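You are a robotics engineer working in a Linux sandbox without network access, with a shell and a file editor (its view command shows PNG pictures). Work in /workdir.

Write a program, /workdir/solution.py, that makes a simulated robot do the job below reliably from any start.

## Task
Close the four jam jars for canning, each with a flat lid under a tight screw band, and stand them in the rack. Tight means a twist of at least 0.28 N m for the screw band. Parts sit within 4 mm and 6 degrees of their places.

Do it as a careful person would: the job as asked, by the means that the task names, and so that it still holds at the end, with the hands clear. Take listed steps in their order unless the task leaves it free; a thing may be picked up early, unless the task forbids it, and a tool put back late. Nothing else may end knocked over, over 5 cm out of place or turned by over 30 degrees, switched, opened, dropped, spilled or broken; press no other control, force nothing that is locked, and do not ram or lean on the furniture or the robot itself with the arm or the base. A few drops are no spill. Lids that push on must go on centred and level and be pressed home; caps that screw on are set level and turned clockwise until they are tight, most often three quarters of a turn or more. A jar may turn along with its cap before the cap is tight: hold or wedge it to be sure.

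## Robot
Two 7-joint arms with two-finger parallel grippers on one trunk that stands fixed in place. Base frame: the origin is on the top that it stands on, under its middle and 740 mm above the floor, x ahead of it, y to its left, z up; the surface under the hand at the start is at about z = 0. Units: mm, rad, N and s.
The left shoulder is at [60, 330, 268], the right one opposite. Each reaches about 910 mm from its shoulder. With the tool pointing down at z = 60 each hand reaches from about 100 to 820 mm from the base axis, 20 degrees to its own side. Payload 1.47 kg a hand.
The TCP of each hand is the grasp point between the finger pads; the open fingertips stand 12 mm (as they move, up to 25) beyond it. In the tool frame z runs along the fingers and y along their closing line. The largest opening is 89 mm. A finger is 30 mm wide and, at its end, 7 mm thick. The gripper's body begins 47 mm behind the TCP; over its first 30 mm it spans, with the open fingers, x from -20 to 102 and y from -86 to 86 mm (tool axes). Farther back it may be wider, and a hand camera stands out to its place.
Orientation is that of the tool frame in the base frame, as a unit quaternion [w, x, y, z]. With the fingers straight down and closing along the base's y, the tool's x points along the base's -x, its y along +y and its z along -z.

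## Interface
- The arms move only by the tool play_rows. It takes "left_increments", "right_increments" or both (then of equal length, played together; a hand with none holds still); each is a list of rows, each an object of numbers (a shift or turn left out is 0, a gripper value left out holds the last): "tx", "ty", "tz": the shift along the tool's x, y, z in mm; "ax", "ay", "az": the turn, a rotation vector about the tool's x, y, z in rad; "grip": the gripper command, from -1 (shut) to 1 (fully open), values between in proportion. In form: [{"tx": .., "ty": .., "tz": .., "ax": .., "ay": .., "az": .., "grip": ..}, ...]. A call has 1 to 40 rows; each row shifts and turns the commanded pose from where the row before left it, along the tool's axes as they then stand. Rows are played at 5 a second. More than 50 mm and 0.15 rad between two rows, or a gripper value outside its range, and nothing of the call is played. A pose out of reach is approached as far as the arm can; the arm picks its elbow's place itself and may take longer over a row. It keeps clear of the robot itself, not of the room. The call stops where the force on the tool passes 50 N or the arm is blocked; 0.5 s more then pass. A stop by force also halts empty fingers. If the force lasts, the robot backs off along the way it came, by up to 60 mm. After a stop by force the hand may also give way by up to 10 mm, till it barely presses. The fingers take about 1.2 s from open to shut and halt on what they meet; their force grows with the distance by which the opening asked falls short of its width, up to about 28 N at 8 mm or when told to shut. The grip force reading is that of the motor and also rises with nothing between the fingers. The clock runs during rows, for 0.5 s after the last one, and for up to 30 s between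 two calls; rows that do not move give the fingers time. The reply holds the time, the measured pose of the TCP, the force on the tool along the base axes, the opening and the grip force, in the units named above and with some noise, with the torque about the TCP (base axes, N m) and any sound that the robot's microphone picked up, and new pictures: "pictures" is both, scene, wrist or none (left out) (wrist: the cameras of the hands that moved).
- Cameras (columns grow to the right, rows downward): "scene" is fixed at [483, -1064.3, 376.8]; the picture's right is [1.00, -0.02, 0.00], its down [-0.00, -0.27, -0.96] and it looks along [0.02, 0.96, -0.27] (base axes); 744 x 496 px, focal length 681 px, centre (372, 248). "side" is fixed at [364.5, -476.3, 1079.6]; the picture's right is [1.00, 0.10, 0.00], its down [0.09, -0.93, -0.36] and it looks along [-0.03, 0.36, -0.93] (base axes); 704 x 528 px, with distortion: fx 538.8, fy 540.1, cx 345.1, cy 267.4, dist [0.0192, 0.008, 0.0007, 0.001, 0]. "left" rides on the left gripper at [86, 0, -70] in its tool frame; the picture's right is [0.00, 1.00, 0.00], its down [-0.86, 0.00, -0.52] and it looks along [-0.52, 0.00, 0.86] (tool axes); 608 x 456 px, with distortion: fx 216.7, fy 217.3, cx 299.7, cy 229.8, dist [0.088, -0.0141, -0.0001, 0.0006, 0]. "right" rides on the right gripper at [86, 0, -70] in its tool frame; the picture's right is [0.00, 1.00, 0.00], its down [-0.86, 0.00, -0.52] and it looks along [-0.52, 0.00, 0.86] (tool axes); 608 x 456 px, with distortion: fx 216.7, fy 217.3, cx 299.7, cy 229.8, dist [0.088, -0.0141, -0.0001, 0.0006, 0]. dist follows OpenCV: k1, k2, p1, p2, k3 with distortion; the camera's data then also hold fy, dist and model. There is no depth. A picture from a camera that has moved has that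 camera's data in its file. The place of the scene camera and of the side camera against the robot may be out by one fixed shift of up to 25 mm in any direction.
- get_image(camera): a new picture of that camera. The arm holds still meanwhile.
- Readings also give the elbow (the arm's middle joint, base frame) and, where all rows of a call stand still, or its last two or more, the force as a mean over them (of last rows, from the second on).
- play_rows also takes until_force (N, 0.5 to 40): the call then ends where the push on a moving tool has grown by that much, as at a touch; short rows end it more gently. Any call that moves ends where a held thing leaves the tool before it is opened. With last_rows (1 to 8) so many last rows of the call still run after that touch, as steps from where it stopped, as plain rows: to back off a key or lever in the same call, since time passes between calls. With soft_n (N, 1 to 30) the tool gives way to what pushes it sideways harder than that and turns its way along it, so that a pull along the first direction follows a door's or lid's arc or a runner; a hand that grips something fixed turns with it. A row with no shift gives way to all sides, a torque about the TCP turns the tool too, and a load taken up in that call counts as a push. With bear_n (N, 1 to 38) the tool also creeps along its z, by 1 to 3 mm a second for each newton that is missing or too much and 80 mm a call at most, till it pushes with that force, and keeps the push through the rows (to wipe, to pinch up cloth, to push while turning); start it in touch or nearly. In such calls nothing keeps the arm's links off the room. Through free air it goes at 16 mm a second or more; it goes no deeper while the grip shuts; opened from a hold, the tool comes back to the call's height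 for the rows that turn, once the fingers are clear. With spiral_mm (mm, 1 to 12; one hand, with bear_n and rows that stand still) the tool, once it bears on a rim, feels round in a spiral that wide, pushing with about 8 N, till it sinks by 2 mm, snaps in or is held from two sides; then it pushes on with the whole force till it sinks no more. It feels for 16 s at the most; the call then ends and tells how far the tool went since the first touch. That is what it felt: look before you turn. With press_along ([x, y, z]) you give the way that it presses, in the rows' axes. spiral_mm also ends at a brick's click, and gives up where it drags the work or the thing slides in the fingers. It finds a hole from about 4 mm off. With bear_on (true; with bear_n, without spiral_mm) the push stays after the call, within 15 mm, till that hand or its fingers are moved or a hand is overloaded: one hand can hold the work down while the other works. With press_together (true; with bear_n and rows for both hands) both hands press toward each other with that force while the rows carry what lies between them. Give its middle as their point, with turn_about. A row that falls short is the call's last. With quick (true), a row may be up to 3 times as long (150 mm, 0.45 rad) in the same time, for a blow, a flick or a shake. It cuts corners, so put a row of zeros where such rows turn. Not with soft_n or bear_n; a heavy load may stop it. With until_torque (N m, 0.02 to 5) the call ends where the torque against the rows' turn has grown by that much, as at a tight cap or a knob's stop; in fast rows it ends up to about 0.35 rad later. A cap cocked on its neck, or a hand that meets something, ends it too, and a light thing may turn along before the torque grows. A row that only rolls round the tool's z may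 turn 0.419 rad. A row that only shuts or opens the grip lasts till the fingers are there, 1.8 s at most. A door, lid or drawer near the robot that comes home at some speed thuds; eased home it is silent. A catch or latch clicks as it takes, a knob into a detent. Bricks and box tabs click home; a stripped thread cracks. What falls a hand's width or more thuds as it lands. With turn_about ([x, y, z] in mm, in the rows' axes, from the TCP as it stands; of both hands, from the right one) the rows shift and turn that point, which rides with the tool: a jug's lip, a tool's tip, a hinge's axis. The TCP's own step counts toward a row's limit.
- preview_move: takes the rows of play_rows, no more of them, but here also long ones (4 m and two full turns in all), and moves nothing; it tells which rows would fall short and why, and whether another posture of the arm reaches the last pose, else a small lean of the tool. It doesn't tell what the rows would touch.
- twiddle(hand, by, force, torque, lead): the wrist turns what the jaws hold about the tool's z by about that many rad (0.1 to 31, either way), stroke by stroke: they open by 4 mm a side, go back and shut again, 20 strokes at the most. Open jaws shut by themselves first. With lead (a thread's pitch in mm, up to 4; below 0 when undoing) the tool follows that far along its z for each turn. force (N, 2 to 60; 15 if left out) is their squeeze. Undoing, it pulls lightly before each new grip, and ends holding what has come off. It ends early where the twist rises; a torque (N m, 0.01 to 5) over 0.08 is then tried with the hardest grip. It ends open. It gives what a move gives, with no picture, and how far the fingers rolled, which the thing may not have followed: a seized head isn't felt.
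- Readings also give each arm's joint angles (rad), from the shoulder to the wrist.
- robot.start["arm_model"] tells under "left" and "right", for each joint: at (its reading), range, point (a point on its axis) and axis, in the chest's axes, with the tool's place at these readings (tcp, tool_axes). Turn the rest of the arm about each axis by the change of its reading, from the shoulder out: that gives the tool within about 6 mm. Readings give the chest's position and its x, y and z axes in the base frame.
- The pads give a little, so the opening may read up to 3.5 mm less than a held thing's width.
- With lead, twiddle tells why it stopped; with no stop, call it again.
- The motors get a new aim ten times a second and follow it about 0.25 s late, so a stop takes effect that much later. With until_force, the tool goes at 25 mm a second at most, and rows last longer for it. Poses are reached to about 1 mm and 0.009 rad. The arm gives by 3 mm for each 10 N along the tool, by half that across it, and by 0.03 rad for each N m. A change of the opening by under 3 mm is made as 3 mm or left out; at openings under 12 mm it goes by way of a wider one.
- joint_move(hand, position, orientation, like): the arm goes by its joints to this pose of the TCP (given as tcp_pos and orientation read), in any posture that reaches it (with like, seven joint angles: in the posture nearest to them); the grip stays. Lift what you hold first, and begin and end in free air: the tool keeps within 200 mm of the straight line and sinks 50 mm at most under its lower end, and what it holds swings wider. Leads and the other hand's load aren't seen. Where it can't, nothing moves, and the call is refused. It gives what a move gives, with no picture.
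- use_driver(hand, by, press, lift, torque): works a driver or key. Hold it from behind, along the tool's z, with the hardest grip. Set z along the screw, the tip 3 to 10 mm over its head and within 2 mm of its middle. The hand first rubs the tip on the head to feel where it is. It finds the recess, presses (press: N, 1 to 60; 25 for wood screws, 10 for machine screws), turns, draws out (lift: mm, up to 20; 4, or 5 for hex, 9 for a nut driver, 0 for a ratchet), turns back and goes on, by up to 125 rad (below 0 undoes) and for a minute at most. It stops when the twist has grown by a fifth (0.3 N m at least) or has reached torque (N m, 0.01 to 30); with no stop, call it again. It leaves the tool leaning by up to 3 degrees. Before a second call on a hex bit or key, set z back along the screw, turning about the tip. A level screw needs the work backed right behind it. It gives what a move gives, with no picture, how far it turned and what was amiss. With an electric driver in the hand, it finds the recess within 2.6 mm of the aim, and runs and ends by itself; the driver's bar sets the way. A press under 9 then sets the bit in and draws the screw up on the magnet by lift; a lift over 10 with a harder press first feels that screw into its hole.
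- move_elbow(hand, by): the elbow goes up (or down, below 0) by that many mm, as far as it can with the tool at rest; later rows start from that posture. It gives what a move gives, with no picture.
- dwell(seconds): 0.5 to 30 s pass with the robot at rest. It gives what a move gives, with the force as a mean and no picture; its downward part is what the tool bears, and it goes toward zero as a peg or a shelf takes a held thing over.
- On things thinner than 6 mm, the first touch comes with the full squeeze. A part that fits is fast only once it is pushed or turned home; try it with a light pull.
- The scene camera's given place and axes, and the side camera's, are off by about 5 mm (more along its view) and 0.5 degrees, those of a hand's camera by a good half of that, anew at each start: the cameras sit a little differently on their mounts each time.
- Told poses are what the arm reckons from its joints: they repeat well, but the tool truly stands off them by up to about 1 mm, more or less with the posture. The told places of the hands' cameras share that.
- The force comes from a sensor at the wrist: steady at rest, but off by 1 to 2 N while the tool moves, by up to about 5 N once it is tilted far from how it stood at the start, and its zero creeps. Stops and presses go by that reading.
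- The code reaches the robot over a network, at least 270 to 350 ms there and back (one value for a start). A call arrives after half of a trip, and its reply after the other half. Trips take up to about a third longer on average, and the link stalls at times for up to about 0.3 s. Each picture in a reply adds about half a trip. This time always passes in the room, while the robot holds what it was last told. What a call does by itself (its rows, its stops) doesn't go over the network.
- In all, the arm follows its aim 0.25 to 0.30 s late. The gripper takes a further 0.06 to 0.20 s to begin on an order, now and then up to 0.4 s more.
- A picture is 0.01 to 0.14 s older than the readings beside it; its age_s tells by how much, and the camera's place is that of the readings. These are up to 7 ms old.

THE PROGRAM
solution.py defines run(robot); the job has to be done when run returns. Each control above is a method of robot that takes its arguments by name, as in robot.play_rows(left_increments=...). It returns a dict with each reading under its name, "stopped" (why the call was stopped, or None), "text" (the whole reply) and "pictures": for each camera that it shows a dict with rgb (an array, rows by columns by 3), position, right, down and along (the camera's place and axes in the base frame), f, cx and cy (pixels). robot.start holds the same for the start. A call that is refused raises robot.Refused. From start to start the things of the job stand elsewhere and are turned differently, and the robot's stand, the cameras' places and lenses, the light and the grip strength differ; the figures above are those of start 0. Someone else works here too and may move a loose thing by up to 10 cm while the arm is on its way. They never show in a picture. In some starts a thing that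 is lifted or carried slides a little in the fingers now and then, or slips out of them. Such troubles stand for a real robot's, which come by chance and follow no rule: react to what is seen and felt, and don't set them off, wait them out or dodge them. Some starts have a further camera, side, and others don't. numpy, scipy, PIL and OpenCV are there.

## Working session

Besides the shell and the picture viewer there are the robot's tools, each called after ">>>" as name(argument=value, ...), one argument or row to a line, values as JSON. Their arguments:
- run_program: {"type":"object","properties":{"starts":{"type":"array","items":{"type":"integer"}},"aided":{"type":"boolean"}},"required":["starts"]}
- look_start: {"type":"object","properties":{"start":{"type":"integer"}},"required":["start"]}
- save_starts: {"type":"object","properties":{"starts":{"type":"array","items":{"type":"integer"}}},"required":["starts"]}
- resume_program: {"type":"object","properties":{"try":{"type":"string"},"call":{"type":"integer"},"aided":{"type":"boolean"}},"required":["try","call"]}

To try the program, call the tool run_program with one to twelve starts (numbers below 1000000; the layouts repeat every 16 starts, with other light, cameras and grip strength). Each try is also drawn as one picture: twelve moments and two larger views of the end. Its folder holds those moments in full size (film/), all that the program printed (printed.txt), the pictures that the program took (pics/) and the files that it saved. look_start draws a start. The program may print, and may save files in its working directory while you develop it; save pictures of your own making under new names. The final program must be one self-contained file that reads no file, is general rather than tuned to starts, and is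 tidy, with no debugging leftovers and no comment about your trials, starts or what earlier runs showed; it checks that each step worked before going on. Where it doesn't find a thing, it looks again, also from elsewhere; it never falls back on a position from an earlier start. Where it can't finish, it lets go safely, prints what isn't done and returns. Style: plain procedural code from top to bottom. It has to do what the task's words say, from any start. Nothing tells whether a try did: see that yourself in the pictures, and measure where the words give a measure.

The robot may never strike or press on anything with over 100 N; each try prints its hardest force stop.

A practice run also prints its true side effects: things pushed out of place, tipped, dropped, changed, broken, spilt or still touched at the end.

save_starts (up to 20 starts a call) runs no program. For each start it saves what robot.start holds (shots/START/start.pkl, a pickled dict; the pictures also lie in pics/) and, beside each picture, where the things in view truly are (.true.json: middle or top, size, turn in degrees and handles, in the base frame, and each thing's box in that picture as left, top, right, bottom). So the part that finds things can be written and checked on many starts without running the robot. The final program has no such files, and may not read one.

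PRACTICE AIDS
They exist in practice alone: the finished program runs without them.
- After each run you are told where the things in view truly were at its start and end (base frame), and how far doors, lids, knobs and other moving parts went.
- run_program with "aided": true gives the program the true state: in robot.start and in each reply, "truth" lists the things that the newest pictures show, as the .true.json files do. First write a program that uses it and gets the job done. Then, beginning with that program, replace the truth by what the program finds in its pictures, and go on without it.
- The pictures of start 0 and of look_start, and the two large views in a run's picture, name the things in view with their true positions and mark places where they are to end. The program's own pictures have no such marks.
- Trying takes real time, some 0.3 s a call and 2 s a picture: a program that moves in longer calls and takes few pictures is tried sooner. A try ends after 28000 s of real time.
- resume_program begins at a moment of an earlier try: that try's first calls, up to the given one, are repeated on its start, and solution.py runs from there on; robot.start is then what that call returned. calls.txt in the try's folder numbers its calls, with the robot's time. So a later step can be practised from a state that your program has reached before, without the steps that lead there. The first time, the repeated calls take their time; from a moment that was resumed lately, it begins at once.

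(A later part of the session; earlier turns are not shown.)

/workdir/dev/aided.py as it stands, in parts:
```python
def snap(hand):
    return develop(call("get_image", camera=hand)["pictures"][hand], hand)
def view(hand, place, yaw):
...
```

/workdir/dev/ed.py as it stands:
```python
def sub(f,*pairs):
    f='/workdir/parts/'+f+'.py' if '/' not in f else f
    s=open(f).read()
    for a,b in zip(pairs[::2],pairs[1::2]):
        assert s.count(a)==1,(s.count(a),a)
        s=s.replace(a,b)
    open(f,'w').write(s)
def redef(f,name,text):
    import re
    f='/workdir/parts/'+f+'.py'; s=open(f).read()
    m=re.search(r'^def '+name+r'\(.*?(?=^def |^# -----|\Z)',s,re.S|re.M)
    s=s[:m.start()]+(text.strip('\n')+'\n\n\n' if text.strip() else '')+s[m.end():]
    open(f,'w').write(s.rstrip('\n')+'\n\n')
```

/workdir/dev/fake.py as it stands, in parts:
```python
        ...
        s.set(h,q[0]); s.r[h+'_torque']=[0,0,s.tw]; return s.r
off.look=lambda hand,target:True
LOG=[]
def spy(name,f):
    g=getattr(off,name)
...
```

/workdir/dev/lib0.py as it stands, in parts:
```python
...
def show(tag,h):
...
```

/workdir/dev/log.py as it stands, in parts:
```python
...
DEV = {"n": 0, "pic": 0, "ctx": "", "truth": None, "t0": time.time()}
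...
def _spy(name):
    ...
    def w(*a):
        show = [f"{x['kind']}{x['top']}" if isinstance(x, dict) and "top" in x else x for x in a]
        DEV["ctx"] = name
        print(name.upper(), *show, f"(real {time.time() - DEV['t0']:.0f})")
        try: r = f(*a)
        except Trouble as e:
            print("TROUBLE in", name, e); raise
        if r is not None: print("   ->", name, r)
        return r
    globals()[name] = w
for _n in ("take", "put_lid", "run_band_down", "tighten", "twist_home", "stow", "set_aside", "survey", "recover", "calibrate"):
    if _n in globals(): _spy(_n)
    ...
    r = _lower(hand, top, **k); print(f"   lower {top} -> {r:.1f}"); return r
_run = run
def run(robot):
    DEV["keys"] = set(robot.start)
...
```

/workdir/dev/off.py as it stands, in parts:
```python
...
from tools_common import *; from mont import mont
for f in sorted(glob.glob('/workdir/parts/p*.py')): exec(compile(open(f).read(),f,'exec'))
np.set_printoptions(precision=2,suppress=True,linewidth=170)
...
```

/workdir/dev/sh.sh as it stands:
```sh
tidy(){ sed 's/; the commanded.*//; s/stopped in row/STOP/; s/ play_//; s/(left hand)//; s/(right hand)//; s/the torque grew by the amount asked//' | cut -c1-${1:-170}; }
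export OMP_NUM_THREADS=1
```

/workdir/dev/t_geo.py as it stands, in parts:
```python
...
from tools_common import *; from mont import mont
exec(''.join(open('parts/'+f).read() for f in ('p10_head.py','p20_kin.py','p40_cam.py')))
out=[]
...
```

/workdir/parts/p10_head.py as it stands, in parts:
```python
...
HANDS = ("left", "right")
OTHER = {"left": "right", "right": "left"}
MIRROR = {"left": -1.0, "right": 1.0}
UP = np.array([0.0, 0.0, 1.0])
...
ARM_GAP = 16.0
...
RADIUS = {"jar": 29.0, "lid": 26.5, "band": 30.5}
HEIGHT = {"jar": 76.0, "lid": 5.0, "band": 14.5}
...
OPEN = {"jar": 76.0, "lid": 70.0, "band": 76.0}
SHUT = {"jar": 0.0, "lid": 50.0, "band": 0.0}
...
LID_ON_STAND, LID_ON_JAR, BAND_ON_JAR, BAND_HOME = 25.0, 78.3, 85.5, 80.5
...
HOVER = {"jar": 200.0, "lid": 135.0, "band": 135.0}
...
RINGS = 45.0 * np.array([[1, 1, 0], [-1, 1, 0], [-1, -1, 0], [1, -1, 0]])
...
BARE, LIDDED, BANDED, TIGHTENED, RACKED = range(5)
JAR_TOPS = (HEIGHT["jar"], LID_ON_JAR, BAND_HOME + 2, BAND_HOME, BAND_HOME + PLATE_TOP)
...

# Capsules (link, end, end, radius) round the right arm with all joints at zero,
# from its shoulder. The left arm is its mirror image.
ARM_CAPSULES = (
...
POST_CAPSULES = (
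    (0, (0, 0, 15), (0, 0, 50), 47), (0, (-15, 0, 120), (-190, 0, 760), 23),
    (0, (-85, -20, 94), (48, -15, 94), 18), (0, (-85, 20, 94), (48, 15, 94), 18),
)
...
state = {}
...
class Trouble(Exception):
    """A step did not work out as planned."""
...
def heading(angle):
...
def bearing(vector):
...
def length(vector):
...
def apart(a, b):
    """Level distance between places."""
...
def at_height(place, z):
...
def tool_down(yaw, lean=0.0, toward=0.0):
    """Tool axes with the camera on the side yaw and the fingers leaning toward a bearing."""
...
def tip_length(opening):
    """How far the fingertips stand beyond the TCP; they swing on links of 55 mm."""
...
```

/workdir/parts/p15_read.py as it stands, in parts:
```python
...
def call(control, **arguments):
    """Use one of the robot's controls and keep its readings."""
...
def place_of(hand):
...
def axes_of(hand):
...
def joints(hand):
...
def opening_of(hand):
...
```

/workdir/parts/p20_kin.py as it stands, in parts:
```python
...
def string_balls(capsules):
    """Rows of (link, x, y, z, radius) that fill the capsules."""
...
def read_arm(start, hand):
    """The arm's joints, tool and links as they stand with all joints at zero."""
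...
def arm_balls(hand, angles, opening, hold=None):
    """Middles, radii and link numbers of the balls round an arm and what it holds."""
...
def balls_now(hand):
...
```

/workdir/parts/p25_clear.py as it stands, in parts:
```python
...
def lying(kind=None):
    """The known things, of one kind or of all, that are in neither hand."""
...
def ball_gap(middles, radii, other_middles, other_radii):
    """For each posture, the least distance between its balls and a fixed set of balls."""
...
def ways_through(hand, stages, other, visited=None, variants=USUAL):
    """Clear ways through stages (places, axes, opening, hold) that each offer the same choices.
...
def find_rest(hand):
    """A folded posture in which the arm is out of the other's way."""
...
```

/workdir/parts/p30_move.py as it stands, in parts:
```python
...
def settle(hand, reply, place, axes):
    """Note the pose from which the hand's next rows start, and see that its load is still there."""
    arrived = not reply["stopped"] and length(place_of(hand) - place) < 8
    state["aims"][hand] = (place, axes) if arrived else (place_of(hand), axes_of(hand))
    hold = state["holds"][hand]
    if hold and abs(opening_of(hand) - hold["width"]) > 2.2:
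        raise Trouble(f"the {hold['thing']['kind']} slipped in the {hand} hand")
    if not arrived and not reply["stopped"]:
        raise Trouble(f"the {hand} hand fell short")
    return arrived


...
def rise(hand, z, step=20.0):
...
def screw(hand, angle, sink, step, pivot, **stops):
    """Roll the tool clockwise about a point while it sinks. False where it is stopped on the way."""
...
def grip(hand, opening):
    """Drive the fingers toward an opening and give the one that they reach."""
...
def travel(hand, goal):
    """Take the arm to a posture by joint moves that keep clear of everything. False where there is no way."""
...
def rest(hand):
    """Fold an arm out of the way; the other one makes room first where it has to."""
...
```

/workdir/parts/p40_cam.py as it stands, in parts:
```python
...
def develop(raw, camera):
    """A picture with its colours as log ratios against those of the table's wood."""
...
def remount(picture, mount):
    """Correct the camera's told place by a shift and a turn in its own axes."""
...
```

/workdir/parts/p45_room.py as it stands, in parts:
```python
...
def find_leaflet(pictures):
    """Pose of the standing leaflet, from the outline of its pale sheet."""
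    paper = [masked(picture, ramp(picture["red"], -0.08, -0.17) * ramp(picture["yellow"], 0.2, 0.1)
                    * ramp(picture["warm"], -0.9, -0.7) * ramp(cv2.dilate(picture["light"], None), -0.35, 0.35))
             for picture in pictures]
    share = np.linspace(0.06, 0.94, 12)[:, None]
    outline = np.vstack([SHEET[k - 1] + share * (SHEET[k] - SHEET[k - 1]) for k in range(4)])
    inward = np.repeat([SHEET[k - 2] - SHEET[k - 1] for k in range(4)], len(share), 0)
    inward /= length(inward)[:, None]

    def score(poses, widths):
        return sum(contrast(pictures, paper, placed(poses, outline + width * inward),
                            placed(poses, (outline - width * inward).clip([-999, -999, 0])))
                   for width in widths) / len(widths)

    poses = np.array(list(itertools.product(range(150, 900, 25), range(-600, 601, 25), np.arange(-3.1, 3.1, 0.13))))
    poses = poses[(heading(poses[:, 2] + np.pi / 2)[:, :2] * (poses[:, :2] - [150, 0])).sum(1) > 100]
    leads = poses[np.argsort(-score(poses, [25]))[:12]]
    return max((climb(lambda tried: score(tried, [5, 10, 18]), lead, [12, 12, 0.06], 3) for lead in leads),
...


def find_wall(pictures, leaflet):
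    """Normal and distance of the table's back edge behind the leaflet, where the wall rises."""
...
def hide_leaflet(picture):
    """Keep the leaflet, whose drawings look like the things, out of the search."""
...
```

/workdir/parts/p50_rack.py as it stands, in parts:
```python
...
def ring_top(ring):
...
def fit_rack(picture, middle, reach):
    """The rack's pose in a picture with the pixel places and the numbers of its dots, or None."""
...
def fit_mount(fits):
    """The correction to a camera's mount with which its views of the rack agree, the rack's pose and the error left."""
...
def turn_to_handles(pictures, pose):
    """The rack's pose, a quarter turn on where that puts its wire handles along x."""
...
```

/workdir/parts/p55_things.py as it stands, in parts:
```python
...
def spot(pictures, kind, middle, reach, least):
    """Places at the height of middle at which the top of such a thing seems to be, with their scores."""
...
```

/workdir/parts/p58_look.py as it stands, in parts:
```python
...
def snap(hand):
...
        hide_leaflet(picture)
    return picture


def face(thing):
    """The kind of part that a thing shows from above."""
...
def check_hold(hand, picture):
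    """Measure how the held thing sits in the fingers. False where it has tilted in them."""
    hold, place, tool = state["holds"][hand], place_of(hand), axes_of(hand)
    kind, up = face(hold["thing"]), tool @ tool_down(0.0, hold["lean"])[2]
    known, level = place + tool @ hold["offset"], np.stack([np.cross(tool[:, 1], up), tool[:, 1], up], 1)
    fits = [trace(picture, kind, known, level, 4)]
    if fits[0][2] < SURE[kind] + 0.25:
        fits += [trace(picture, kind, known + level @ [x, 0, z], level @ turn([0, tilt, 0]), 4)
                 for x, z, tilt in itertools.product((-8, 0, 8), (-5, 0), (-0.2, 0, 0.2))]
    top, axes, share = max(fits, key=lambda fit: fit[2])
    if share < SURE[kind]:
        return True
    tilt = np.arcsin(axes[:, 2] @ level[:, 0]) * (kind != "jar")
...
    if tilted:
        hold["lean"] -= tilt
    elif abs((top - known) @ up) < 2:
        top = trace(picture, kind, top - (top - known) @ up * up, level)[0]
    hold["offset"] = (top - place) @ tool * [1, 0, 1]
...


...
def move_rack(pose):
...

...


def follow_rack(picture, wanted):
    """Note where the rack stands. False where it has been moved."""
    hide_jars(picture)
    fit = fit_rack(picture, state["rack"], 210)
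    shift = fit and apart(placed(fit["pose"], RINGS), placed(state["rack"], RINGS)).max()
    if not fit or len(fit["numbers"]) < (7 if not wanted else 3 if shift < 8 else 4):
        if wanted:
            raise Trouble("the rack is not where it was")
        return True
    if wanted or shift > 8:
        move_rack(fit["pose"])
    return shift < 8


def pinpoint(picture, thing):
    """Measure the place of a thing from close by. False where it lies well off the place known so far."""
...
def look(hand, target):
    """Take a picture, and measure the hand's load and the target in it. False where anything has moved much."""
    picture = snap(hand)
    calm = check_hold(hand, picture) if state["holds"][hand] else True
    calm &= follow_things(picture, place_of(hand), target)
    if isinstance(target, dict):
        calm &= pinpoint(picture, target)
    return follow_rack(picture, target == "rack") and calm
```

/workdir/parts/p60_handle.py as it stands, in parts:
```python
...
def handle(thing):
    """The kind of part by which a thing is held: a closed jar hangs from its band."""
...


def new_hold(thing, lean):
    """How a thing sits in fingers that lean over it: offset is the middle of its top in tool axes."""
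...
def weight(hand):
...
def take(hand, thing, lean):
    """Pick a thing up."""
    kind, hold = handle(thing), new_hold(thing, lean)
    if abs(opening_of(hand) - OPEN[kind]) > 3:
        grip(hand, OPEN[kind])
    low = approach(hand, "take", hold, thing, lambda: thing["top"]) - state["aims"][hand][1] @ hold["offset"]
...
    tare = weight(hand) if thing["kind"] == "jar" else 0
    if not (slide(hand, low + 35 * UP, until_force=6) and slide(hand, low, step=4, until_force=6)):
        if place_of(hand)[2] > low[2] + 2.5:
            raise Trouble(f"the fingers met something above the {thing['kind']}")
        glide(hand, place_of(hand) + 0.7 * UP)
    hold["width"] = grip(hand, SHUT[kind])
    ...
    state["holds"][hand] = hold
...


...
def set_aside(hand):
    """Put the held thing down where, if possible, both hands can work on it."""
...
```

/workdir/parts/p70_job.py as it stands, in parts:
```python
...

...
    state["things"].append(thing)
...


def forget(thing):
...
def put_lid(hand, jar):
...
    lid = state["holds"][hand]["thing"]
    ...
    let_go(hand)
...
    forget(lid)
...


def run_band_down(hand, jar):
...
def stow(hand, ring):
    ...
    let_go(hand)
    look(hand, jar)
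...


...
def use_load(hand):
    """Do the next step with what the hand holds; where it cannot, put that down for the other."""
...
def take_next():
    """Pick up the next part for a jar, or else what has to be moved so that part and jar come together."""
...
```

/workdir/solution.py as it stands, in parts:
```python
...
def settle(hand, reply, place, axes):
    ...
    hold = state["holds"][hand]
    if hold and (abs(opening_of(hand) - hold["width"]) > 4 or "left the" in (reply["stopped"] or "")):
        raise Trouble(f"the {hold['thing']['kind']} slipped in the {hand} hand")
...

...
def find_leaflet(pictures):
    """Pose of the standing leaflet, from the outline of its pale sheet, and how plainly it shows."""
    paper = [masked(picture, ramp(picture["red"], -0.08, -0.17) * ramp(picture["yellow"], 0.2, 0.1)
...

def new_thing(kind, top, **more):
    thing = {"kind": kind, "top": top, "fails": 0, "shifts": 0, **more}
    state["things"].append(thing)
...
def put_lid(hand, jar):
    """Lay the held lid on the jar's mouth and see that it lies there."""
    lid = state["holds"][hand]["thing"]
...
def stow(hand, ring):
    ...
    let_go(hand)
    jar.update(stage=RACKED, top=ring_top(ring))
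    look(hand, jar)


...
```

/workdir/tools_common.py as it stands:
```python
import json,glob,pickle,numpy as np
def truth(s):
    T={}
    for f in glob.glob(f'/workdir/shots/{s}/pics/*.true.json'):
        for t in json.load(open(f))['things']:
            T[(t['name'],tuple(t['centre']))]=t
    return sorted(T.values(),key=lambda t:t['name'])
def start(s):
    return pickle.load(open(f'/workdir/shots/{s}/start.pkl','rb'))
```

View /workdir/view/m.png

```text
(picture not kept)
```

```bash
cd /workdir && . dev/sh.sh && cat > parts/p59_survey.py <<'E'

# ---------------------------------------------------------------- looking around

def look_around(hand, place, rolls):
    """Pictures from above a place, with the camera turned from outward by each of the rolls that it can reach."""
    pictures = []
    for roll in sorted(rolls, reverse=bool(joints(hand)[6] * MIRROR[hand] < 0)):
        yaws = bearing(place - state["arms"][hand]["shoulder"]) + roll + np.array([0, 0.4, -0.4])
        stage = (np.tile(place, (3, 1)), np.array([tool_down(yaw) for yaw in yaws]), opening_of(hand), state["holds"][hand])
        ways = ways_through(hand, [stage], balls_now(OTHER[hand]))
        ways = sorted((way for way in ways if way["room"] > 8), key=lambda way: way["cost"] + 5 * (way["choice"] > 0))
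        if ways and travel(hand, ways[0]["postures"][0]):
            pictures.append(snap(hand))
    return pictures


def learn_room():
    """Find the leaflet and the wall, with the hands only raised and turned on the spot. Gives the pictures."""
    first = [develop(raw, camera) for camera, raw in state["robot"].start["pictures"].items() if camera != "side"]
    pictures = []
    for hand in HANDS:
        call("move_elbow", hand=hand, by=300)
        rise(hand, 360, 40)
    for hand in HANDS:
        for roll in sorted((-2.1, 0.0, 2.1), reverse=bool(joints(hand)[6] > 0)):
            postures = np.linspace(joints(hand), [*joints(hand)[:6], roll], 12)
            if ball_gap(*arm_balls(hand, postures, opening_of(hand))[:2], *balls_now(OTHER[hand])[:2]).min() > 2 * ARM_GAP:
                screw(hand, MIRROR[hand] * (roll - postures[0, 6]), 0.0, 0.3, np.zeros(3))
                pictures.append(snap(hand))
    state["leaflet"] = find_leaflet(first + pictures)
    for picture in first + pictures:
        hide_leaflet(picture)
    state["wall"] = find_wall(first + pictures, state["leaflet"])
    state["rests"] = {hand: find_rest(hand) for hand in HANDS}
    return pictures


def find_rack(pictures):
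    """Note the rack's pose from the picture that shows most of its dots. False where none shows enough."""
    for picture in pictures:
        if "rack" not in picture:
            picture["rack"] = fit_rack(picture, at_height(picture["position"], 0), 450)
    fit = max((picture["rack"] for picture in pictures if picture["rack"]), key=lambda fit: len(fit["numbers"]), default=None)
    if fit and len(fit["numbers"]) >= 9 and all(jar["stage"] != RACKED for jar in lying("jar")):
        move_rack(turn_to_handles(pictures, fit["pose"]))
    return state["rack"] is not None


def calibrate(hand):
    """Measure how a hand's camera sits on its mount, from views of the rack from all sides. Gives the pictures."""
    rest(OTHER[hand])
    shoulder = state["arms"][hand]["shoulder"]
    for z, farthest in ((150, 620), (220, 540), (320, 480)):
        place = shoulder + np.clip(apart(state["rack"], shoulder), 320, farthest) * heading(bearing(state["rack"] - shoulder))
        pictures = look_around(hand, at_height(place, z), (-2.35, -0.8, 0.8, 2.35))
        fits = [fit for fit in (fit_rack(picture, state["rack"], 210) for picture in pictures)
                if fit and len(fit["numbers"]) >= 7]
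        if len(fits) >= 3:
            mount, pose, error = fit_mount(fits)
            if error < 0.6 and length(mount[:3]) < 15:
                state["mounts"][hand] = mount
                move_rack(turn_to_handles(pictures, pose))
                return pictures
    raise Trouble(f"the {hand} camera's views of the rack do not agree")


def take_stock(pictures):
    """New records of all the jars, lids and bands that the pictures show."""
    normal, distance = state["wall"]
    sightings = [(score + 0.3 * bool(stage), kind, stage, top) for kind, stage, z in FORMS
                 for top, score in spot(pictures, face({"kind": kind, "stage": stage}), np.array([350, 0, z]), 720, 0.62)
                 if top @ normal < distance]
    things = []
    for _, kind, stage, top in sorted(sightings, key=lambda sighting: -sighting[0]):
        if all(apart(top, thing["top"]) > (45 if thing["kind"] == kind else 35) for thing in things):
            things.append({"kind": kind, "stage": stage, "top": top, "fails": 0, "shifts": 0})
    return things


def adopt(things):
    """Replace the records of the lying things, keeping what pictures cannot tell."""
    before = lying()
    state["things"] = [hold["thing"] for hold in state["holds"].values() if hold] + things
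    pairs = sorted(itertools.product(range(len(things)), range(len(before))),
                   key=lambda pair: apart(things[pair[0]]["top"], before[pair[1]]["top"]))
    while pairs:
        new, old = pairs.pop(0)
        thing, known = things[new], before[old]
        if (thing["kind"], face(thing)) == (known["kind"], face(known)):
            pairs = [pair for pair in pairs if pair[0] != new and pair[1] != old]
            thing.update(fails=known["fails"], shifts=known["shifts"], stage=min(known["stage"], TIGHTENED))
            note_racked(thing)
    state["footprints"] += [thing["top"] for thing in things if thing["kind"] != "lid"]
    state["stands"] += [(at_height(lid["top"], 20), 28) for lid in lying("lid") if lid["top"][2] == LID_ON_STAND]


def complete(things):
    """Whether these things and the held ones make up four jars with their lids and bands."""
    things = things + [hold["thing"] for hold in state["holds"].values() if hold]
    return all(sum(thing["kind"] == kind or thing["stage"] >= stage for thing in things) >= len(RINGS)
               for kind, stage in (("jar", RACKED), ("lid", LIDDED), ("band", BANDED)))


def survey(pictures):
    """Look from one place after another till the rack and all the parts are found."""
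    things = []
    for (x, y), hand in itertools.product(LOOKOUTS, HANDS):
        if state["holds"][hand]:
            continue
        if find_rack(pictures):
            for camera in HANDS:
                pictures = pictures + ([] if camera in state["mounts"] else calibrate(camera))
            for picture in pictures:
                remount(picture, state["mounts"][picture["camera"]])
            things = max(take_stock(pictures), things, key=len) if pictures else []
            if complete(things):
                break
        rest(OTHER[hand])
        pictures = pictures[-18:] + look_around(hand, np.array([x, -MIRROR[hand] * y, 330.0]), (-2.2, 0.0, 2.2))
    if state["rack"] is None:
        raise Trouble("the rack is not to be seen")
    adopt(things)
E
cat > parts/p90_run.py <<'E'

def make_safe():
    """After a step went wrong: see what the hands still hold, and lift them clear."""
    for hand in sorted(HANDS, key=lambda hand: bool(state["holds"][hand])):
        hold = state["holds"][hand]
        state["aims"][hand] = (place_of(hand), axes_of(hand))
        if hold:
            hold["width"] = grip(hand, SHUT[handle(hold["thing"])])
            if not -3.5 < hold["width"] - 2 * RADIUS[handle(hold["thing"])] < 2 or hold["width"] < SHUT["lid"] + 1:
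                hold["thing"]["top"] = at_height(place_of(hand), HEIGHT[hold["thing"]["kind"]])
                state["holds"][hand] = hold = None
        if not hold and opening_of(hand) < OPEN["lid"] - 3:
            grip(hand, OPEN["band"])
        rise(hand, HOVER["jar"], 10)


def all_racked():
    """Whether a last look shows a closed jar in each ring of the rack."""
    hand = min(HANDS, key=lambda hand: abs(apart(state["rack"], state["arms"][hand]["shoulder"]) - 450))
    rest(OTHER[hand])
    pictures = look_around(hand, at_height(state["rack"], 240), (0.0, 2.4))
    tops = [top for top, _ in spot(pictures, "band", at_height(state["rack"], JAR_TOPS[RACKED]), 150, 0.6)]
    return all(any(apart(top, ring_top(ring)) < 8 for top in tops) for ring in range(len(RINGS)))


def work():
    """Carry on with the job, starting from a fresh survey where the hands are empty."""
    if state["wall"] is None:
        survey(learn_room())
    else:
        make_safe()
        if not any(state["holds"].values()):
            survey([])
    for _ in range(60):
        loaded = [hand for hand in HANDS if state["holds"][hand]]
        if loaded:
            use_load(loaded[0])
        elif any(jar["stage"] != RACKED for jar in lying("jar")):
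            take_next()
        elif all_racked():
            return
        else:
            raise Trouble("not all jars are seen in the rack")
    raise Trouble("the job makes no headway")


def leave(robot):
    """Put down whatever is still held, clear the hands and tell what is not done."""
    for hand in sorted(HANDS, key=lambda hand: not state["holds"][hand]):
        for _ in range(3):
            try:
                if state["holds"][hand]:
                    make_safe()
                if state["holds"][hand]:
                    set_aside(hand)
                rise(hand, HOVER["jar"])
                break
            except (Trouble, robot.Refused) as trouble:
                print("While clearing the hands:", trouble)
    missing = len(RINGS) - sum(jar["stage"] == RACKED for jar in lying("jar"))
    if missing:
        print(f"Not done: {missing} of the jars are not closed tight and standing in the rack.")
    else:
        print("All four jars are closed tight and stand in the rack.")


def run(robot):
    state.clear()
    state.update(robot=robot, reading=robot.start, arms={hand: read_arm(robot.start, hand) for hand in HANDS},
                 post=string_balls(POST_CAPSULES), holds=dict.fromkeys(HANDS), mounts={}, things=[], stands=[],
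                 footprints=[], leaflet=None, wall=None, rack=None, jar=None, busy=None)
    state["aims"] = {hand: (place_of(hand), axes_of(hand)) for hand in HANDS}
    for _ in range(PATIENCE):
        try:
            work()
            break
        except (Trouble, robot.Refused) as trouble:
            print("A step went wrong:", trouble)
            if state["busy"]:
                state["busy"]["fails"] += 1
    leave(robot)
E
python - <<'E'
import sys; sys.path.insert(0,'dev')
from ed import *
sub('p10_head','''
# Capsules''','''# The forms in which things may be found: kind, stage, height of the top.
FORMS = (("jar", BARE, JAR_TOPS[BARE]), ("jar", LIDDED, LID_ON_JAR), ("jar", BANDED, BAND_ON_JAR - 1),
         ("lid", BARE, LID_ON_STAND), ("lid", BARE, HEIGHT["lid"]), ("band", BARE, HEIGHT["band"]))
# Places from which the left hand surveys the table; the right one uses their mirror images.
LOOKOUTS = ((230, 140), (560, 220), (330, 400), (680, 60), (170, 100), (420, 60), (540, 420), (250, 220), (600, 160))
# How many steps may go wrong before the job is given up.
PATIENCE = 20

# Capsules''')
sub('p58_look','''    return develop(call("get_image", camera=hand)["pictures"][hand], hand)''','''    picture = develop(call("get_image", camera=hand)["pictures"][hand], hand)
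    if state["leaflet"] is not None:
        hide_leaflet(picture)
    return picture''','''    picture = snap(hand)
    hide_leaflet(picture)
''','''    picture = snap(hand)
''','''    if abs(tilt) > 0.05:
''','''    tilted = abs(tilt) > 0.05 + 0.2 * abs(hold["lean"])
    if tilted:
''','return abs(tilt) <= 0.05','return not tilted',
'''def follow_rack(''','''def note_racked(jar):
    """Count a tight jar as racked where it stands in a ring."""
    for ring in range(len(RINGS)):
        if jar["stage"] == TIGHTENED and length((jar["top"] - ring_top(ring)) * [1, 1, 0.7]) < 8:
            jar.update(stage=RACKED, ring=ring, top=ring_top(ring))


def follow_rack(''')
sub('p45_room',', and how plainly it shows."""','."""','''               key=lambda fit: fit[1])''','''               key=lambda fit: fit[1])[0]''')
sub('p70_job','''def new_thing(kind, top, **more):
    thing = {"kind": kind, "top": top, "fails": 0, "shifts": 0, **more}''','''def new_thing(kind, top):
    thing = {"kind": kind, "stage": BARE, "top": top, "fails": 0, "shifts": 0}''',
'''    jar.update(stage=RACKED, top=ring_top(ring))
    look(hand, jar)
''','''    look(hand, jar)
    note_racked(jar)
    if jar["stage"] != RACKED:
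        raise Trouble("the jar does not stand in its ring")
''','''    forget(lid)
    jar.update(stage=LIDDED, top=at_height(jar["top"], LID_ON_JAR))
    look(hand, jar)
''','''    mouth = at_height(jar["top"], LID_ON_JAR)
    lid["top"] = mouth
    pinpoint(snap(hand), lid)
    if length(lid["top"] - mouth) > 2.5:
        state["busy"] = lid
        return take(hand, lid, 0.0)
    forget(lid)
    jar.update(stage=LIDDED, top=lid["top"])
''','''    """Lay the held lid on the jar's mouth and see that it lies there."""''','''    """Lay the held lid on the jar's mouth, and take it up again where it lies off centre."""''')
sub('p30_move','''(abs(opening_of(hand) - hold["width"]) > 4 or "left the" in (reply["stopped"] or ""))''','''abs(opening_of(hand) - hold["width"]) > 2.2''')
sub('p60_handle','''    tare = weight(hand) if''','''    low[2] = max(low[2], tip_length(2 * RADIUS[kind]) * np.cos(lean) + 15 * abs(np.sin(lean)) + 0.8)
    tare = weight(hand) if''')
import re,glob
for f in glob.glob('parts/p*.py'):
    s=open(f).read(); s=re.sub(r'\.get\("stage"(, 0)?\)','["stage"]',s); open(f,'w').write(s)
sub('/workdir/dev/off.py',"**({'stage':0} if 'jar' in t['name'] else {})","stage=0")
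E
python - <<'E'
import sys; sys.path.insert(0,'/workdir/dev')
from off import *
for k,z in (('band',14.5),('lid',5),('lid',25)):
  for lean in (0,.2,-.2,.4,-.4,.6,.8):
    h=new_hold(dict(kind=k,stage=0),lean); print(k,lean,round((z*UP-tool_down(0,lean,0)@h['offset'])[2],1),round(tip_length(2 * RADIUS[k]) * np.cos(lean) + 15 * abs(np.sin(lean)) + 0.8,1),end=' | ')
  print()
E
```

```text
band 0 23.0 21.4 | band 0.2 25.6 24.0 | band -0.2 25.6 24.0 | band 0.4 27.2 25.6 | band -0.4 27.2 25.6 | band 0.6 27.9 26.3 | band 0.8 27.5 25.9 | 
lid 0 22.0 22.9 | lid 0.2 21.6 25.5 | lid -0.2 21.6 25.5 | lid 0.4 20.3 27.0 | lid -0.4 20.3 27.0 | lid 0.6 18.1 27.5 | lid 0.8 15.3 27.0 | 
lid 0 42.0 22.9 | lid 0.2 41.6 25.5 | lid -0.2 41.6 25.5 | lid 0.4 40.3 27.0 | lid -0.4 40.3 27.0 | lid 0.6 38.1 27.5 | lid 0.8 35.3 27.0 | 
```

```bash
cd /workdir && . dev/sh.sh && python - <<'E'
import sys; sys.path.insert(0,'dev')
from ed import *
sub('p59_survey','''            things = max(take_stock(pictures), things, key=len) if pictures else []
''','''            things = max(take_stock(pictures) if pictures else [], things, key=lambda some: (complete(some), len(some)))
''')
sub('p70_job','''    if length(lid["top"] - mouth) > 2.5:
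        state["busy"] = lid
''','''    if length(lid["top"] - mouth) > min(2.5 + lid["fails"] / 2, 3.5):
        lid["fails"] += 1
''')
sub('/workdir/dev/log.py','''_run = run
''','''def _true(near, reach=45):
    return [(t["name"].split()[-1], t["centre"], t["tilt"], t["yaw"]) for t in DEV["truth"] or [] if t["name"].split()[-1] in RADIUS and apart(np.array(t["centre"]), near) < reach]
_look = look
def look(hand, target):
    DEV["target"] = target; before = [(t, t["top"].copy()) for t in lying()]; r = _look(hand, target)
    for t, top in before:
        if length(t["top"] - top) > 8: print("   MOVED", t["kind"], top, t["top"], _true(t["top"]))
    if not r: print("   NOTCALM")
    return r
_pinpoint = pinpoint
def pinpoint(picture, thing):
    top = thing["top"].copy(); r = _pinpoint(picture, thing); print("   pin", thing["kind"], thing["top"], "by", thing["top"] - top, _true(thing["top"], 20)); return r
_check_hold = check_hold
def check_hold(hand, picture):
    h = state["holds"][hand]; o = h["offset"].copy(); r = _check_hold(hand, picture)
    print("   SLID" if length(h["offset"] - o) > 2.5 or not r else "   hold", h["offset"], "by", h["offset"] - o, f"lean {h['lean']:.2f}", [(k, (np.array(c) - place_of(hand)) @ axes_of(hand), t, y) for k, c, t, y in _true(place_of(hand), 30) if c[2] > 95]); return r
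_adopt = adopt
def adopt(things):
    _adopt(things); print("   STOCK", complete(lying()), *[f"{t['kind']}{t['stage'] or ''}{t['top'].round().astype(int).tolist()}" for t in things], "rack", state["rack"], "leaflet", state["leaflet"], "wall", state["wall"])
_run = run
''','''else x for x in a]''','''else len(x) if isinstance(x, list) else x for x in a]''','''if r is not None: print("   ->", name, r)''','''if r is not None: print("   ->", name, (len(r), state["mounts"]) if isinstance(r, list) else r)''','''"recover", "calibrate")''','''"make_safe", "calibrate", "learn_room", "all_racked")''')
E
python dev/build.py log; python -m pyflakes solution.py 2>&1 | head
```

```text
1682 lines
python3.13: No module named pyflakes
```

>>> run_program(
  starts=[32,33,34,36],
  aided=true,
)

```text
start 32: the program ran to its end; ended at 64 s after 36 calls; force stops 0; side effects: none; picture: runs/009_start32/film.png
truly, at the start (base frame, mm): canning rack middle [431.0, -119.0, 27.0], turned 115.0 degrees; strawberry jam jar middle [252.0, 3.0, 38.0], turned 153.0 degrees; flat lid middle [182.0, 98.0, 22.0], turned -45.0 degrees; strawberry jam jar middle [619.0, -222.0, 38.0], turned 120.0 degrees; flat lid middle [592.0, -313.0, 22.0], turned -45.0 degrees; strawberry jam jar middle [308.0, 97.0, 38.0], turned 130.0 degrees; flat lid middle [115.0, 30.0, 22.0], turned -45.0 degrees; strawberry jam jar middle [283.0, -345.0, 38.0], turned -98.0 degrees; flat lid middle [525.0, -381.0, 22.0], turned -45.0 degrees; screw band middle [72.0, 197.0, 7.0], turned 164.0 degrees; screw band middle [815.0, -259.0, 7.0], turned -96.0 degrees; screw band middle [186.0, -224.0, 7.0], turned -51.0 degrees; screw band middle [595.0, -415.0, 7.0], turned 139.0 degrees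; leaflet middle [643.0, 9.0, 133.0], turned -48.0 degrees
truly, at the end (base frame, mm): canning rack middle [431.0, -119.0, 27.0], turned 115.0 degrees; strawberry jam jar middle [252.0, 3.0, 38.0], turned 153.0 degrees; flat lid middle [182.0, 98.0, 22.0], turned -45.0 degrees; strawberry jam jar middle [619.0, -222.0, 38.0], turned 120.0 degrees; flat lid middle [592.0, -313.0, 22.0], turned -45.0 degrees; strawberry jam jar middle [308.0, 97.0, 38.0], turned 130.0 degrees; flat lid middle [115.0, 30.0, 22.0], turned -45.0 degrees; strawberry jam jar middle [283.0, -345.0, 38.0], turned -98.0 degrees; flat lid middle [525.0, -381.0, 22.0], turned -45.0 degrees; screw band middle [72.0, 197.0, 7.0], turned 164.0 degrees; screw band middle [815.0, -259.0, 7.0], turned -96.0 degrees; screw band middle [186.0, -224.0, 7.0], turned -51.0 degrees; screw band middle [595.0, -415.0, 7.0], turned 139.0 degrees; leaflet middle [643.0, 9.0, 133.0], turned -48.0 degrees

start 33: the program ran to its end; ended at 63 s after 35 calls; force stops 0; side effects: none; picture: runs/009_start33/film.png
truly, at the start (base frame, mm): canning rack middle [398.0, 79.0, 27.0], turned -179.0 degrees; strawberry jam jar middle [226.0, -135.0, 38.0], turned 156.0 degrees; flat lid middle [110.0, 48.0, 22.0], turned 0.0 degrees; strawberry jam jar middle [611.0, 171.0, 38.0], turned -77.0 degrees; flat lid middle [690.0, 48.0, 22.0], turned 0.0 degrees; strawberry jam jar middle [354.0, -151.0, 38.0], turned 11.0 degrees; flat lid middle [110.0, -48.0, 22.0], turned 0.0 degrees; strawberry jam jar middle [590.0, -85.0, 38.0], turned 78.0 degrees; flat lid middle [690.0, -48.0, 22.0], turned 0.0 degrees; screw band middle [-2.0, 206.0, 7.0], turned -167.0 degrees; screw band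 middle [839.0, 34.0, 7.0], turned 169.0 degrees; screw band middle [221.0, -19.0, 7.0], turned 56.0 degrees; screw band middle [800.0, -108.0, 7.0], turned -1.0 degrees; leaflet middle [418.0, 340.0, 133.0], turned 2.0 degrees
truly, at the end (base frame, mm): canning rack middle [398.0, 79.0, 27.0], turned -179.0 degrees; strawberry jam jar middle [226.0, -135.0, 38.0], turned 156.0 degrees; flat lid middle [110.0, 48.0, 22.0], turned 0.0 degrees; strawberry jam jar middle [611.0, 171.0, 38.0], turned -77.0 degrees; flat lid middle [690.0, 48.0, 22.0], turned 0.0 degrees; strawberry jam jar middle [354.0, -151.0, 38.0], turned 11.0 degrees; flat lid middle [110.0, -48.0, 22.0], turned 0.0 degrees; strawberry jam jar middle [590.0, -85.0, 38.0], turned 78.0 degrees; flat lid middle [690.0, -48.0, 22.0], turned 0.0 degrees; screw band middle [-2.0, 206.0, 7.0], turned -167.0 degrees; screw band middle [839.0, 34.0, 7.0], turned 169.0 degrees; screw band middle [221.0, -19.0, 7.0], turned 56.0 degrees; screw band middle [800.0, -108.0, 7.0], turned -1.0 degrees; leaflet middle [418.0, 340.0, 133.0], turned 2.0 degrees

start 34: the program ran to its end; ended at 65 s after 38 calls; force stops 0; side effects: none; picture: runs/009_start34/film.png
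truly, at the start (base frame, mm): canning rack middle [356.0, 42.0, 27.0], turned 131.0 degrees; strawberry jam jar middle [750.0, 346.0, 38.0], turned -159.0 degrees; flat lid middle [592.0, 313.0, 22.0], turned -135.0 degrees; strawberry jam jar middle [285.0, 284.0, 38.0], turned 55.0 degrees; flat lid middle [182.0, -98.0, 22.0], turned -135.0 degrees; strawberry jam jar middle [447.0, 329.0, 38.0], turned 33.0 degrees; flat lid middle [525.0, 381.0, 22.0], turned -135.0 degrees; strawberry jam jar middle [167.0, 222.0, 38.0], turned -122.0 degrees; flat lid middle [115.0, -30.0, 22.0], turned -135.0 degrees; screw band middle [401.0, 200.0, 7.0], turned -58.0 degrees; screw band middle [240.0, -176.0, 7.0], turned -144.0 degrees; screw band middle [627.0, 494.0, 7.0], turned 34.0 degrees; screw band middle [1.0, -213.0, 7.0], turned -173.0 degrees; leaflet middle [639.0, -46.0, 133.0], turned -129.0 degrees
truly, at the end (base frame, mm): canning rack middle [356.0, 42.0, 27.0], turned 131.0 degrees; strawberry jam jar middle [750.0, 346.0, 38.0], turned -159.0 degrees; flat lid middle [592.0, 313.0, 22.0], turned -135.0 degrees; strawberry jam jar middle [285.0, 284.0, 38.0], turned 55.0 degrees; flat lid middle [182.0, -98.0, 22.0], turned -135.0 degrees; strawberry jam jar middle [447.0, 329.0, 38.0], turned 33.0 degrees; flat lid middle [525.0, 381.0, 22.0], turned -135.0 degrees; strawberry jam jar middle [167.0, 222.0, 38.0], turned -122.0 degrees; flat lid middle [115.0, -30.0, 22.0], turned -135.0 degrees; screw band middle [401.0, 200.0, 7.0], turned -58.0 degrees; screw band middle [240.0, -176.0, 7.0], turned -144.0 degrees; screw band middle [627.0, 494.0, 7.0], turned 34.0 degrees; screw band middle [1.0, -213.0, 7.0], turned -173.0 degrees; leaflet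 middle [639.0, -46.0, 133.0], turned -129.0 degrees

start 36: the program ran to its end; ended at 62 s after 35 calls; force stops 0; side effects: none; picture: runs/009_start36/film.png
truly, at the start (base frame, mm): canning rack middle [387.0, 2.0, 27.0], turned 70.0 degrees; strawberry jam jar middle [210.0, 68.0, 38.0], turned 113.0 degrees; flat lid middle [110.0, 48.0, 22.0], turned 0.0 degrees; strawberry jam jar middle [574.0, 42.0, 38.0], turned 17.0 degrees; flat lid middle [690.0, 48.0, 22.0], turned 0.0 degrees; strawberry jam jar middle [94.0, -192.0, 38.0], turned -96.0 degrees; flat lid middle [110.0, -48.0, 22.0], turned 0.0 degrees; strawberry jam jar middle [605.0, -89.0, 38.0], turned -88.0 degrees; flat lid middle [690.0, -48.0, 22.0], turned 0.0 degrees; screw band middle [17.0, -96.0, 7.0], turned -99.0 degrees; screw band middle [763.0, 179.0, 7.0], turned 174.0 degrees; screw band middle [246.0, -204.0, 7.0], turned 133.0 degrees; screw band middle [807.0, -62.0, 7.0], turned -2.0 degrees; leaflet middle [441.0, 308.0, 133.0], turned -13.0 degrees
truly, at the end (base frame, mm): canning rack middle [387.0, 2.0, 27.0], turned 70.0 degrees; strawberry jam jar middle [210.0, 68.0, 38.0], turned 113.0 degrees; flat lid middle [110.0, 48.0, 22.0], turned 0.0 degrees; strawberry jam jar middle [574.0, 42.0, 38.0], turned 17.0 degrees; flat lid middle [690.0, 48.0, 22.0], turned 0.0 degrees; strawberry jam jar middle [94.0, -192.0, 38.0], turned -96.0 degrees; flat lid middle [110.0, -48.0, 22.0], turned 0.0 degrees; strawberry jam jar middle [605.0, -89.0, 38.0], turned -88.0 degrees; flat lid middle [690.0, -48.0, 22.0], turned 0.0 degrees; screw band middle [17.0, -96.0, 7.0], turned -99.0 degrees; screw band middle [763.0, 179.0, 7.0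], turned 174.0 degrees; screw band middle [246.0, -204.0, 7.0], turned 133.0 degrees; screw band middle [807.0, -62.0, 7.0], turned -2.0 degrees; leaflet middle [441.0, 308.0, 133.0], turned -13.0 degrees
```

```bash
cd /workdir && . dev/sh.sh && cat runs/009_start32/printed.txt | tidy 420 | cut -c1-500 | grep -v picture | sed 's/F=.*//'
```

```text
LEARN_ROOM (real 0)
  [1] l move_ t=1.2 p=[387.5, 55.3, 344.9] yaw=180 
  [2] l x1 t=2.3 p=[387.4, 55.3, 360.2] yaw=180 
  [3] r move_ t=4.0 p=[485.5, -319.5, 273.5] yaw=180 
  [4] r x3 t=5.5 p=[485.0, -319.3, 360.1] yaw=180 
  [5] l x2 t=6.8 p=[387.5, 55.4, 360.1] yaw=-159 
  [7] l x8 t=9.9 p=[387.3, 54.9, 360.5] yaw=-39 
  [9] l x8 t=13.0 p=[387.6, 55.6, 360.1] yaw=82 
  [11] r x3 t=15.1 p=[485.4, -319.1, 360.1] yaw=132 
  [13] r x8 t=18.3 p=[485.5, -319.5, 359.8] yaw=9 
  [15] r x8 t=21.4 p=[485.3, -319.5, 359.7] yaw=-114 
   -> learn_room (6, {})
SURVEY 6 (real 33)
CALIBRATE left (real 34)
  [17] r joint t=29.2 p=[235.9, -478.2, 420.4] yaw=-40 
  [18] l joint t=31.2 p=[423.9, -120.1, 149.9] yaw=84 
  [20] l joint t=34.6 p=[424.2, -119.4, 149.7] yaw=-5 
  [22] l joint t=38.2 p=[424.1, -119.8, 149.8] yaw=-97 
  [24] l joint t=41.7 p=[424.3, -119.8, 149.7] yaw=174 
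   -> calibrate (4, {'left': array([-0.3,  5.9, -1.2,  0. , -0. , -0. ])})
CALIBRATE right (real 59)
  [26] l joint t=45.2 p=[339.2, 330.2, 400.1] yaw=-66 
  [27] l joint t=47.8 p=[98.9, 446.3, 470.0] yaw=80 
  [28] l joint t=49.2 p=[98.7, 556.7, 419.8] yaw=80 
  [29] r joint t=53.0 p=[429.8, -118.8, 149.9] yaw=-105 
  [31] r joint t=56.4 p=[429.7, -119.0, 149.6] yaw=-16 
  [33] r joint t=60.0 p=[429.8, -119.4, 149.8] yaw=75 
  [35] r joint t=63.4 p=[430.0, -119.2, 150.3] yaw=164 
   -> calibrate (4, {'left': array([-0.3,  5.9, -1.2,  0. , -0. , -0. ]), 'right': array([ 1.1, -1.3,  4.3,  0. ,  0. ,  0. ])})
   STOCK True band[593, -417, 14] lid[524, -381, 25] jar[311, 93, 76] jar[617, -225, 76] jar[254, 3, 76] lid[593, -312, 25] band[185, -225, 14] jar[287, -345, 76] band[812, -261, 14] band[71, 198, 14] lid[113, 30, 25] lid[182, 99, 25] rack [ 430.9 -119.2    2. ] leaflet [641.   11.   -0.8] wall (array([0.7, 0.7, 0. ]), np.float64(612.1197053258568))
CRASH Traceback (most recent call last):
  File "solution.py", line 1679, in run
    try: _run(robot)
         ~~~~^^^^^^^
  File "solution.py", line 1602, in run
    work()
    ~~~~^^
  File "solution.py", line 1566, in work
    take_next()
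    ~~~~~~~~~^^
  File "solution.py", line 1501, in take_next
    jars = [(jar, [hand for hand in HANDS if can_screw(hand, jar["top"])])
                                             ~~~~~~~~~^^^^^^^^^^^^^^^^^^
  File "solution.py", line 1181, in can_screw
    return good_way(hand, "screw", new_hold({"kind": "band"}, 0.0), at_height(place, BAND_ON_JAR))
                                   ~~~~~~~~^^^^^^^^^^^^^^^^^^^^^^^
  File "solution.py", line 1136, in new_hold
    kind, (ahead, _, up) = handle(thing), tool_down(0.0, lean)
                           ~~~~~~^^^^^^^
  File "solution.py", line 1131, in handle
    return "band" if thing["stage"] >= BANDED else thing["kind"]
                     ~~~~~^^^^^^^^^
KeyError: 'stage'

END real 95
                                                                                                                                                                                                                                                                                                                                                                                                                                    
```

```bash
cd /workdir && . dev/sh.sh && python - <<'E'
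import sys; sys.path.insert(0,'dev')
from ed import *
sub('p60_handle','new_hold({"kind": "band"}, 0.0)','new_hold({"kind": "band", "stage": BARE}, 0.0)')
sub('/workdir/dev/fake.py',"off.look=lambda hand,target:True","off.look=lambda hand,target:True\noff.pinpoint=lambda *a:True\noff.snap=lambda h:None")
E
grep -h STOCK runs/009_start3[346]/printed.txt | cut -c1-30; python dev/fake.py 3 | head -1; python dev/build.py log
```

```text
   STOCK True jar[353, -150, 7
   STOCK True band[401, 201, 1
   STOCK True band[248, -204, 
3  20s moves 49
1682 lines
```

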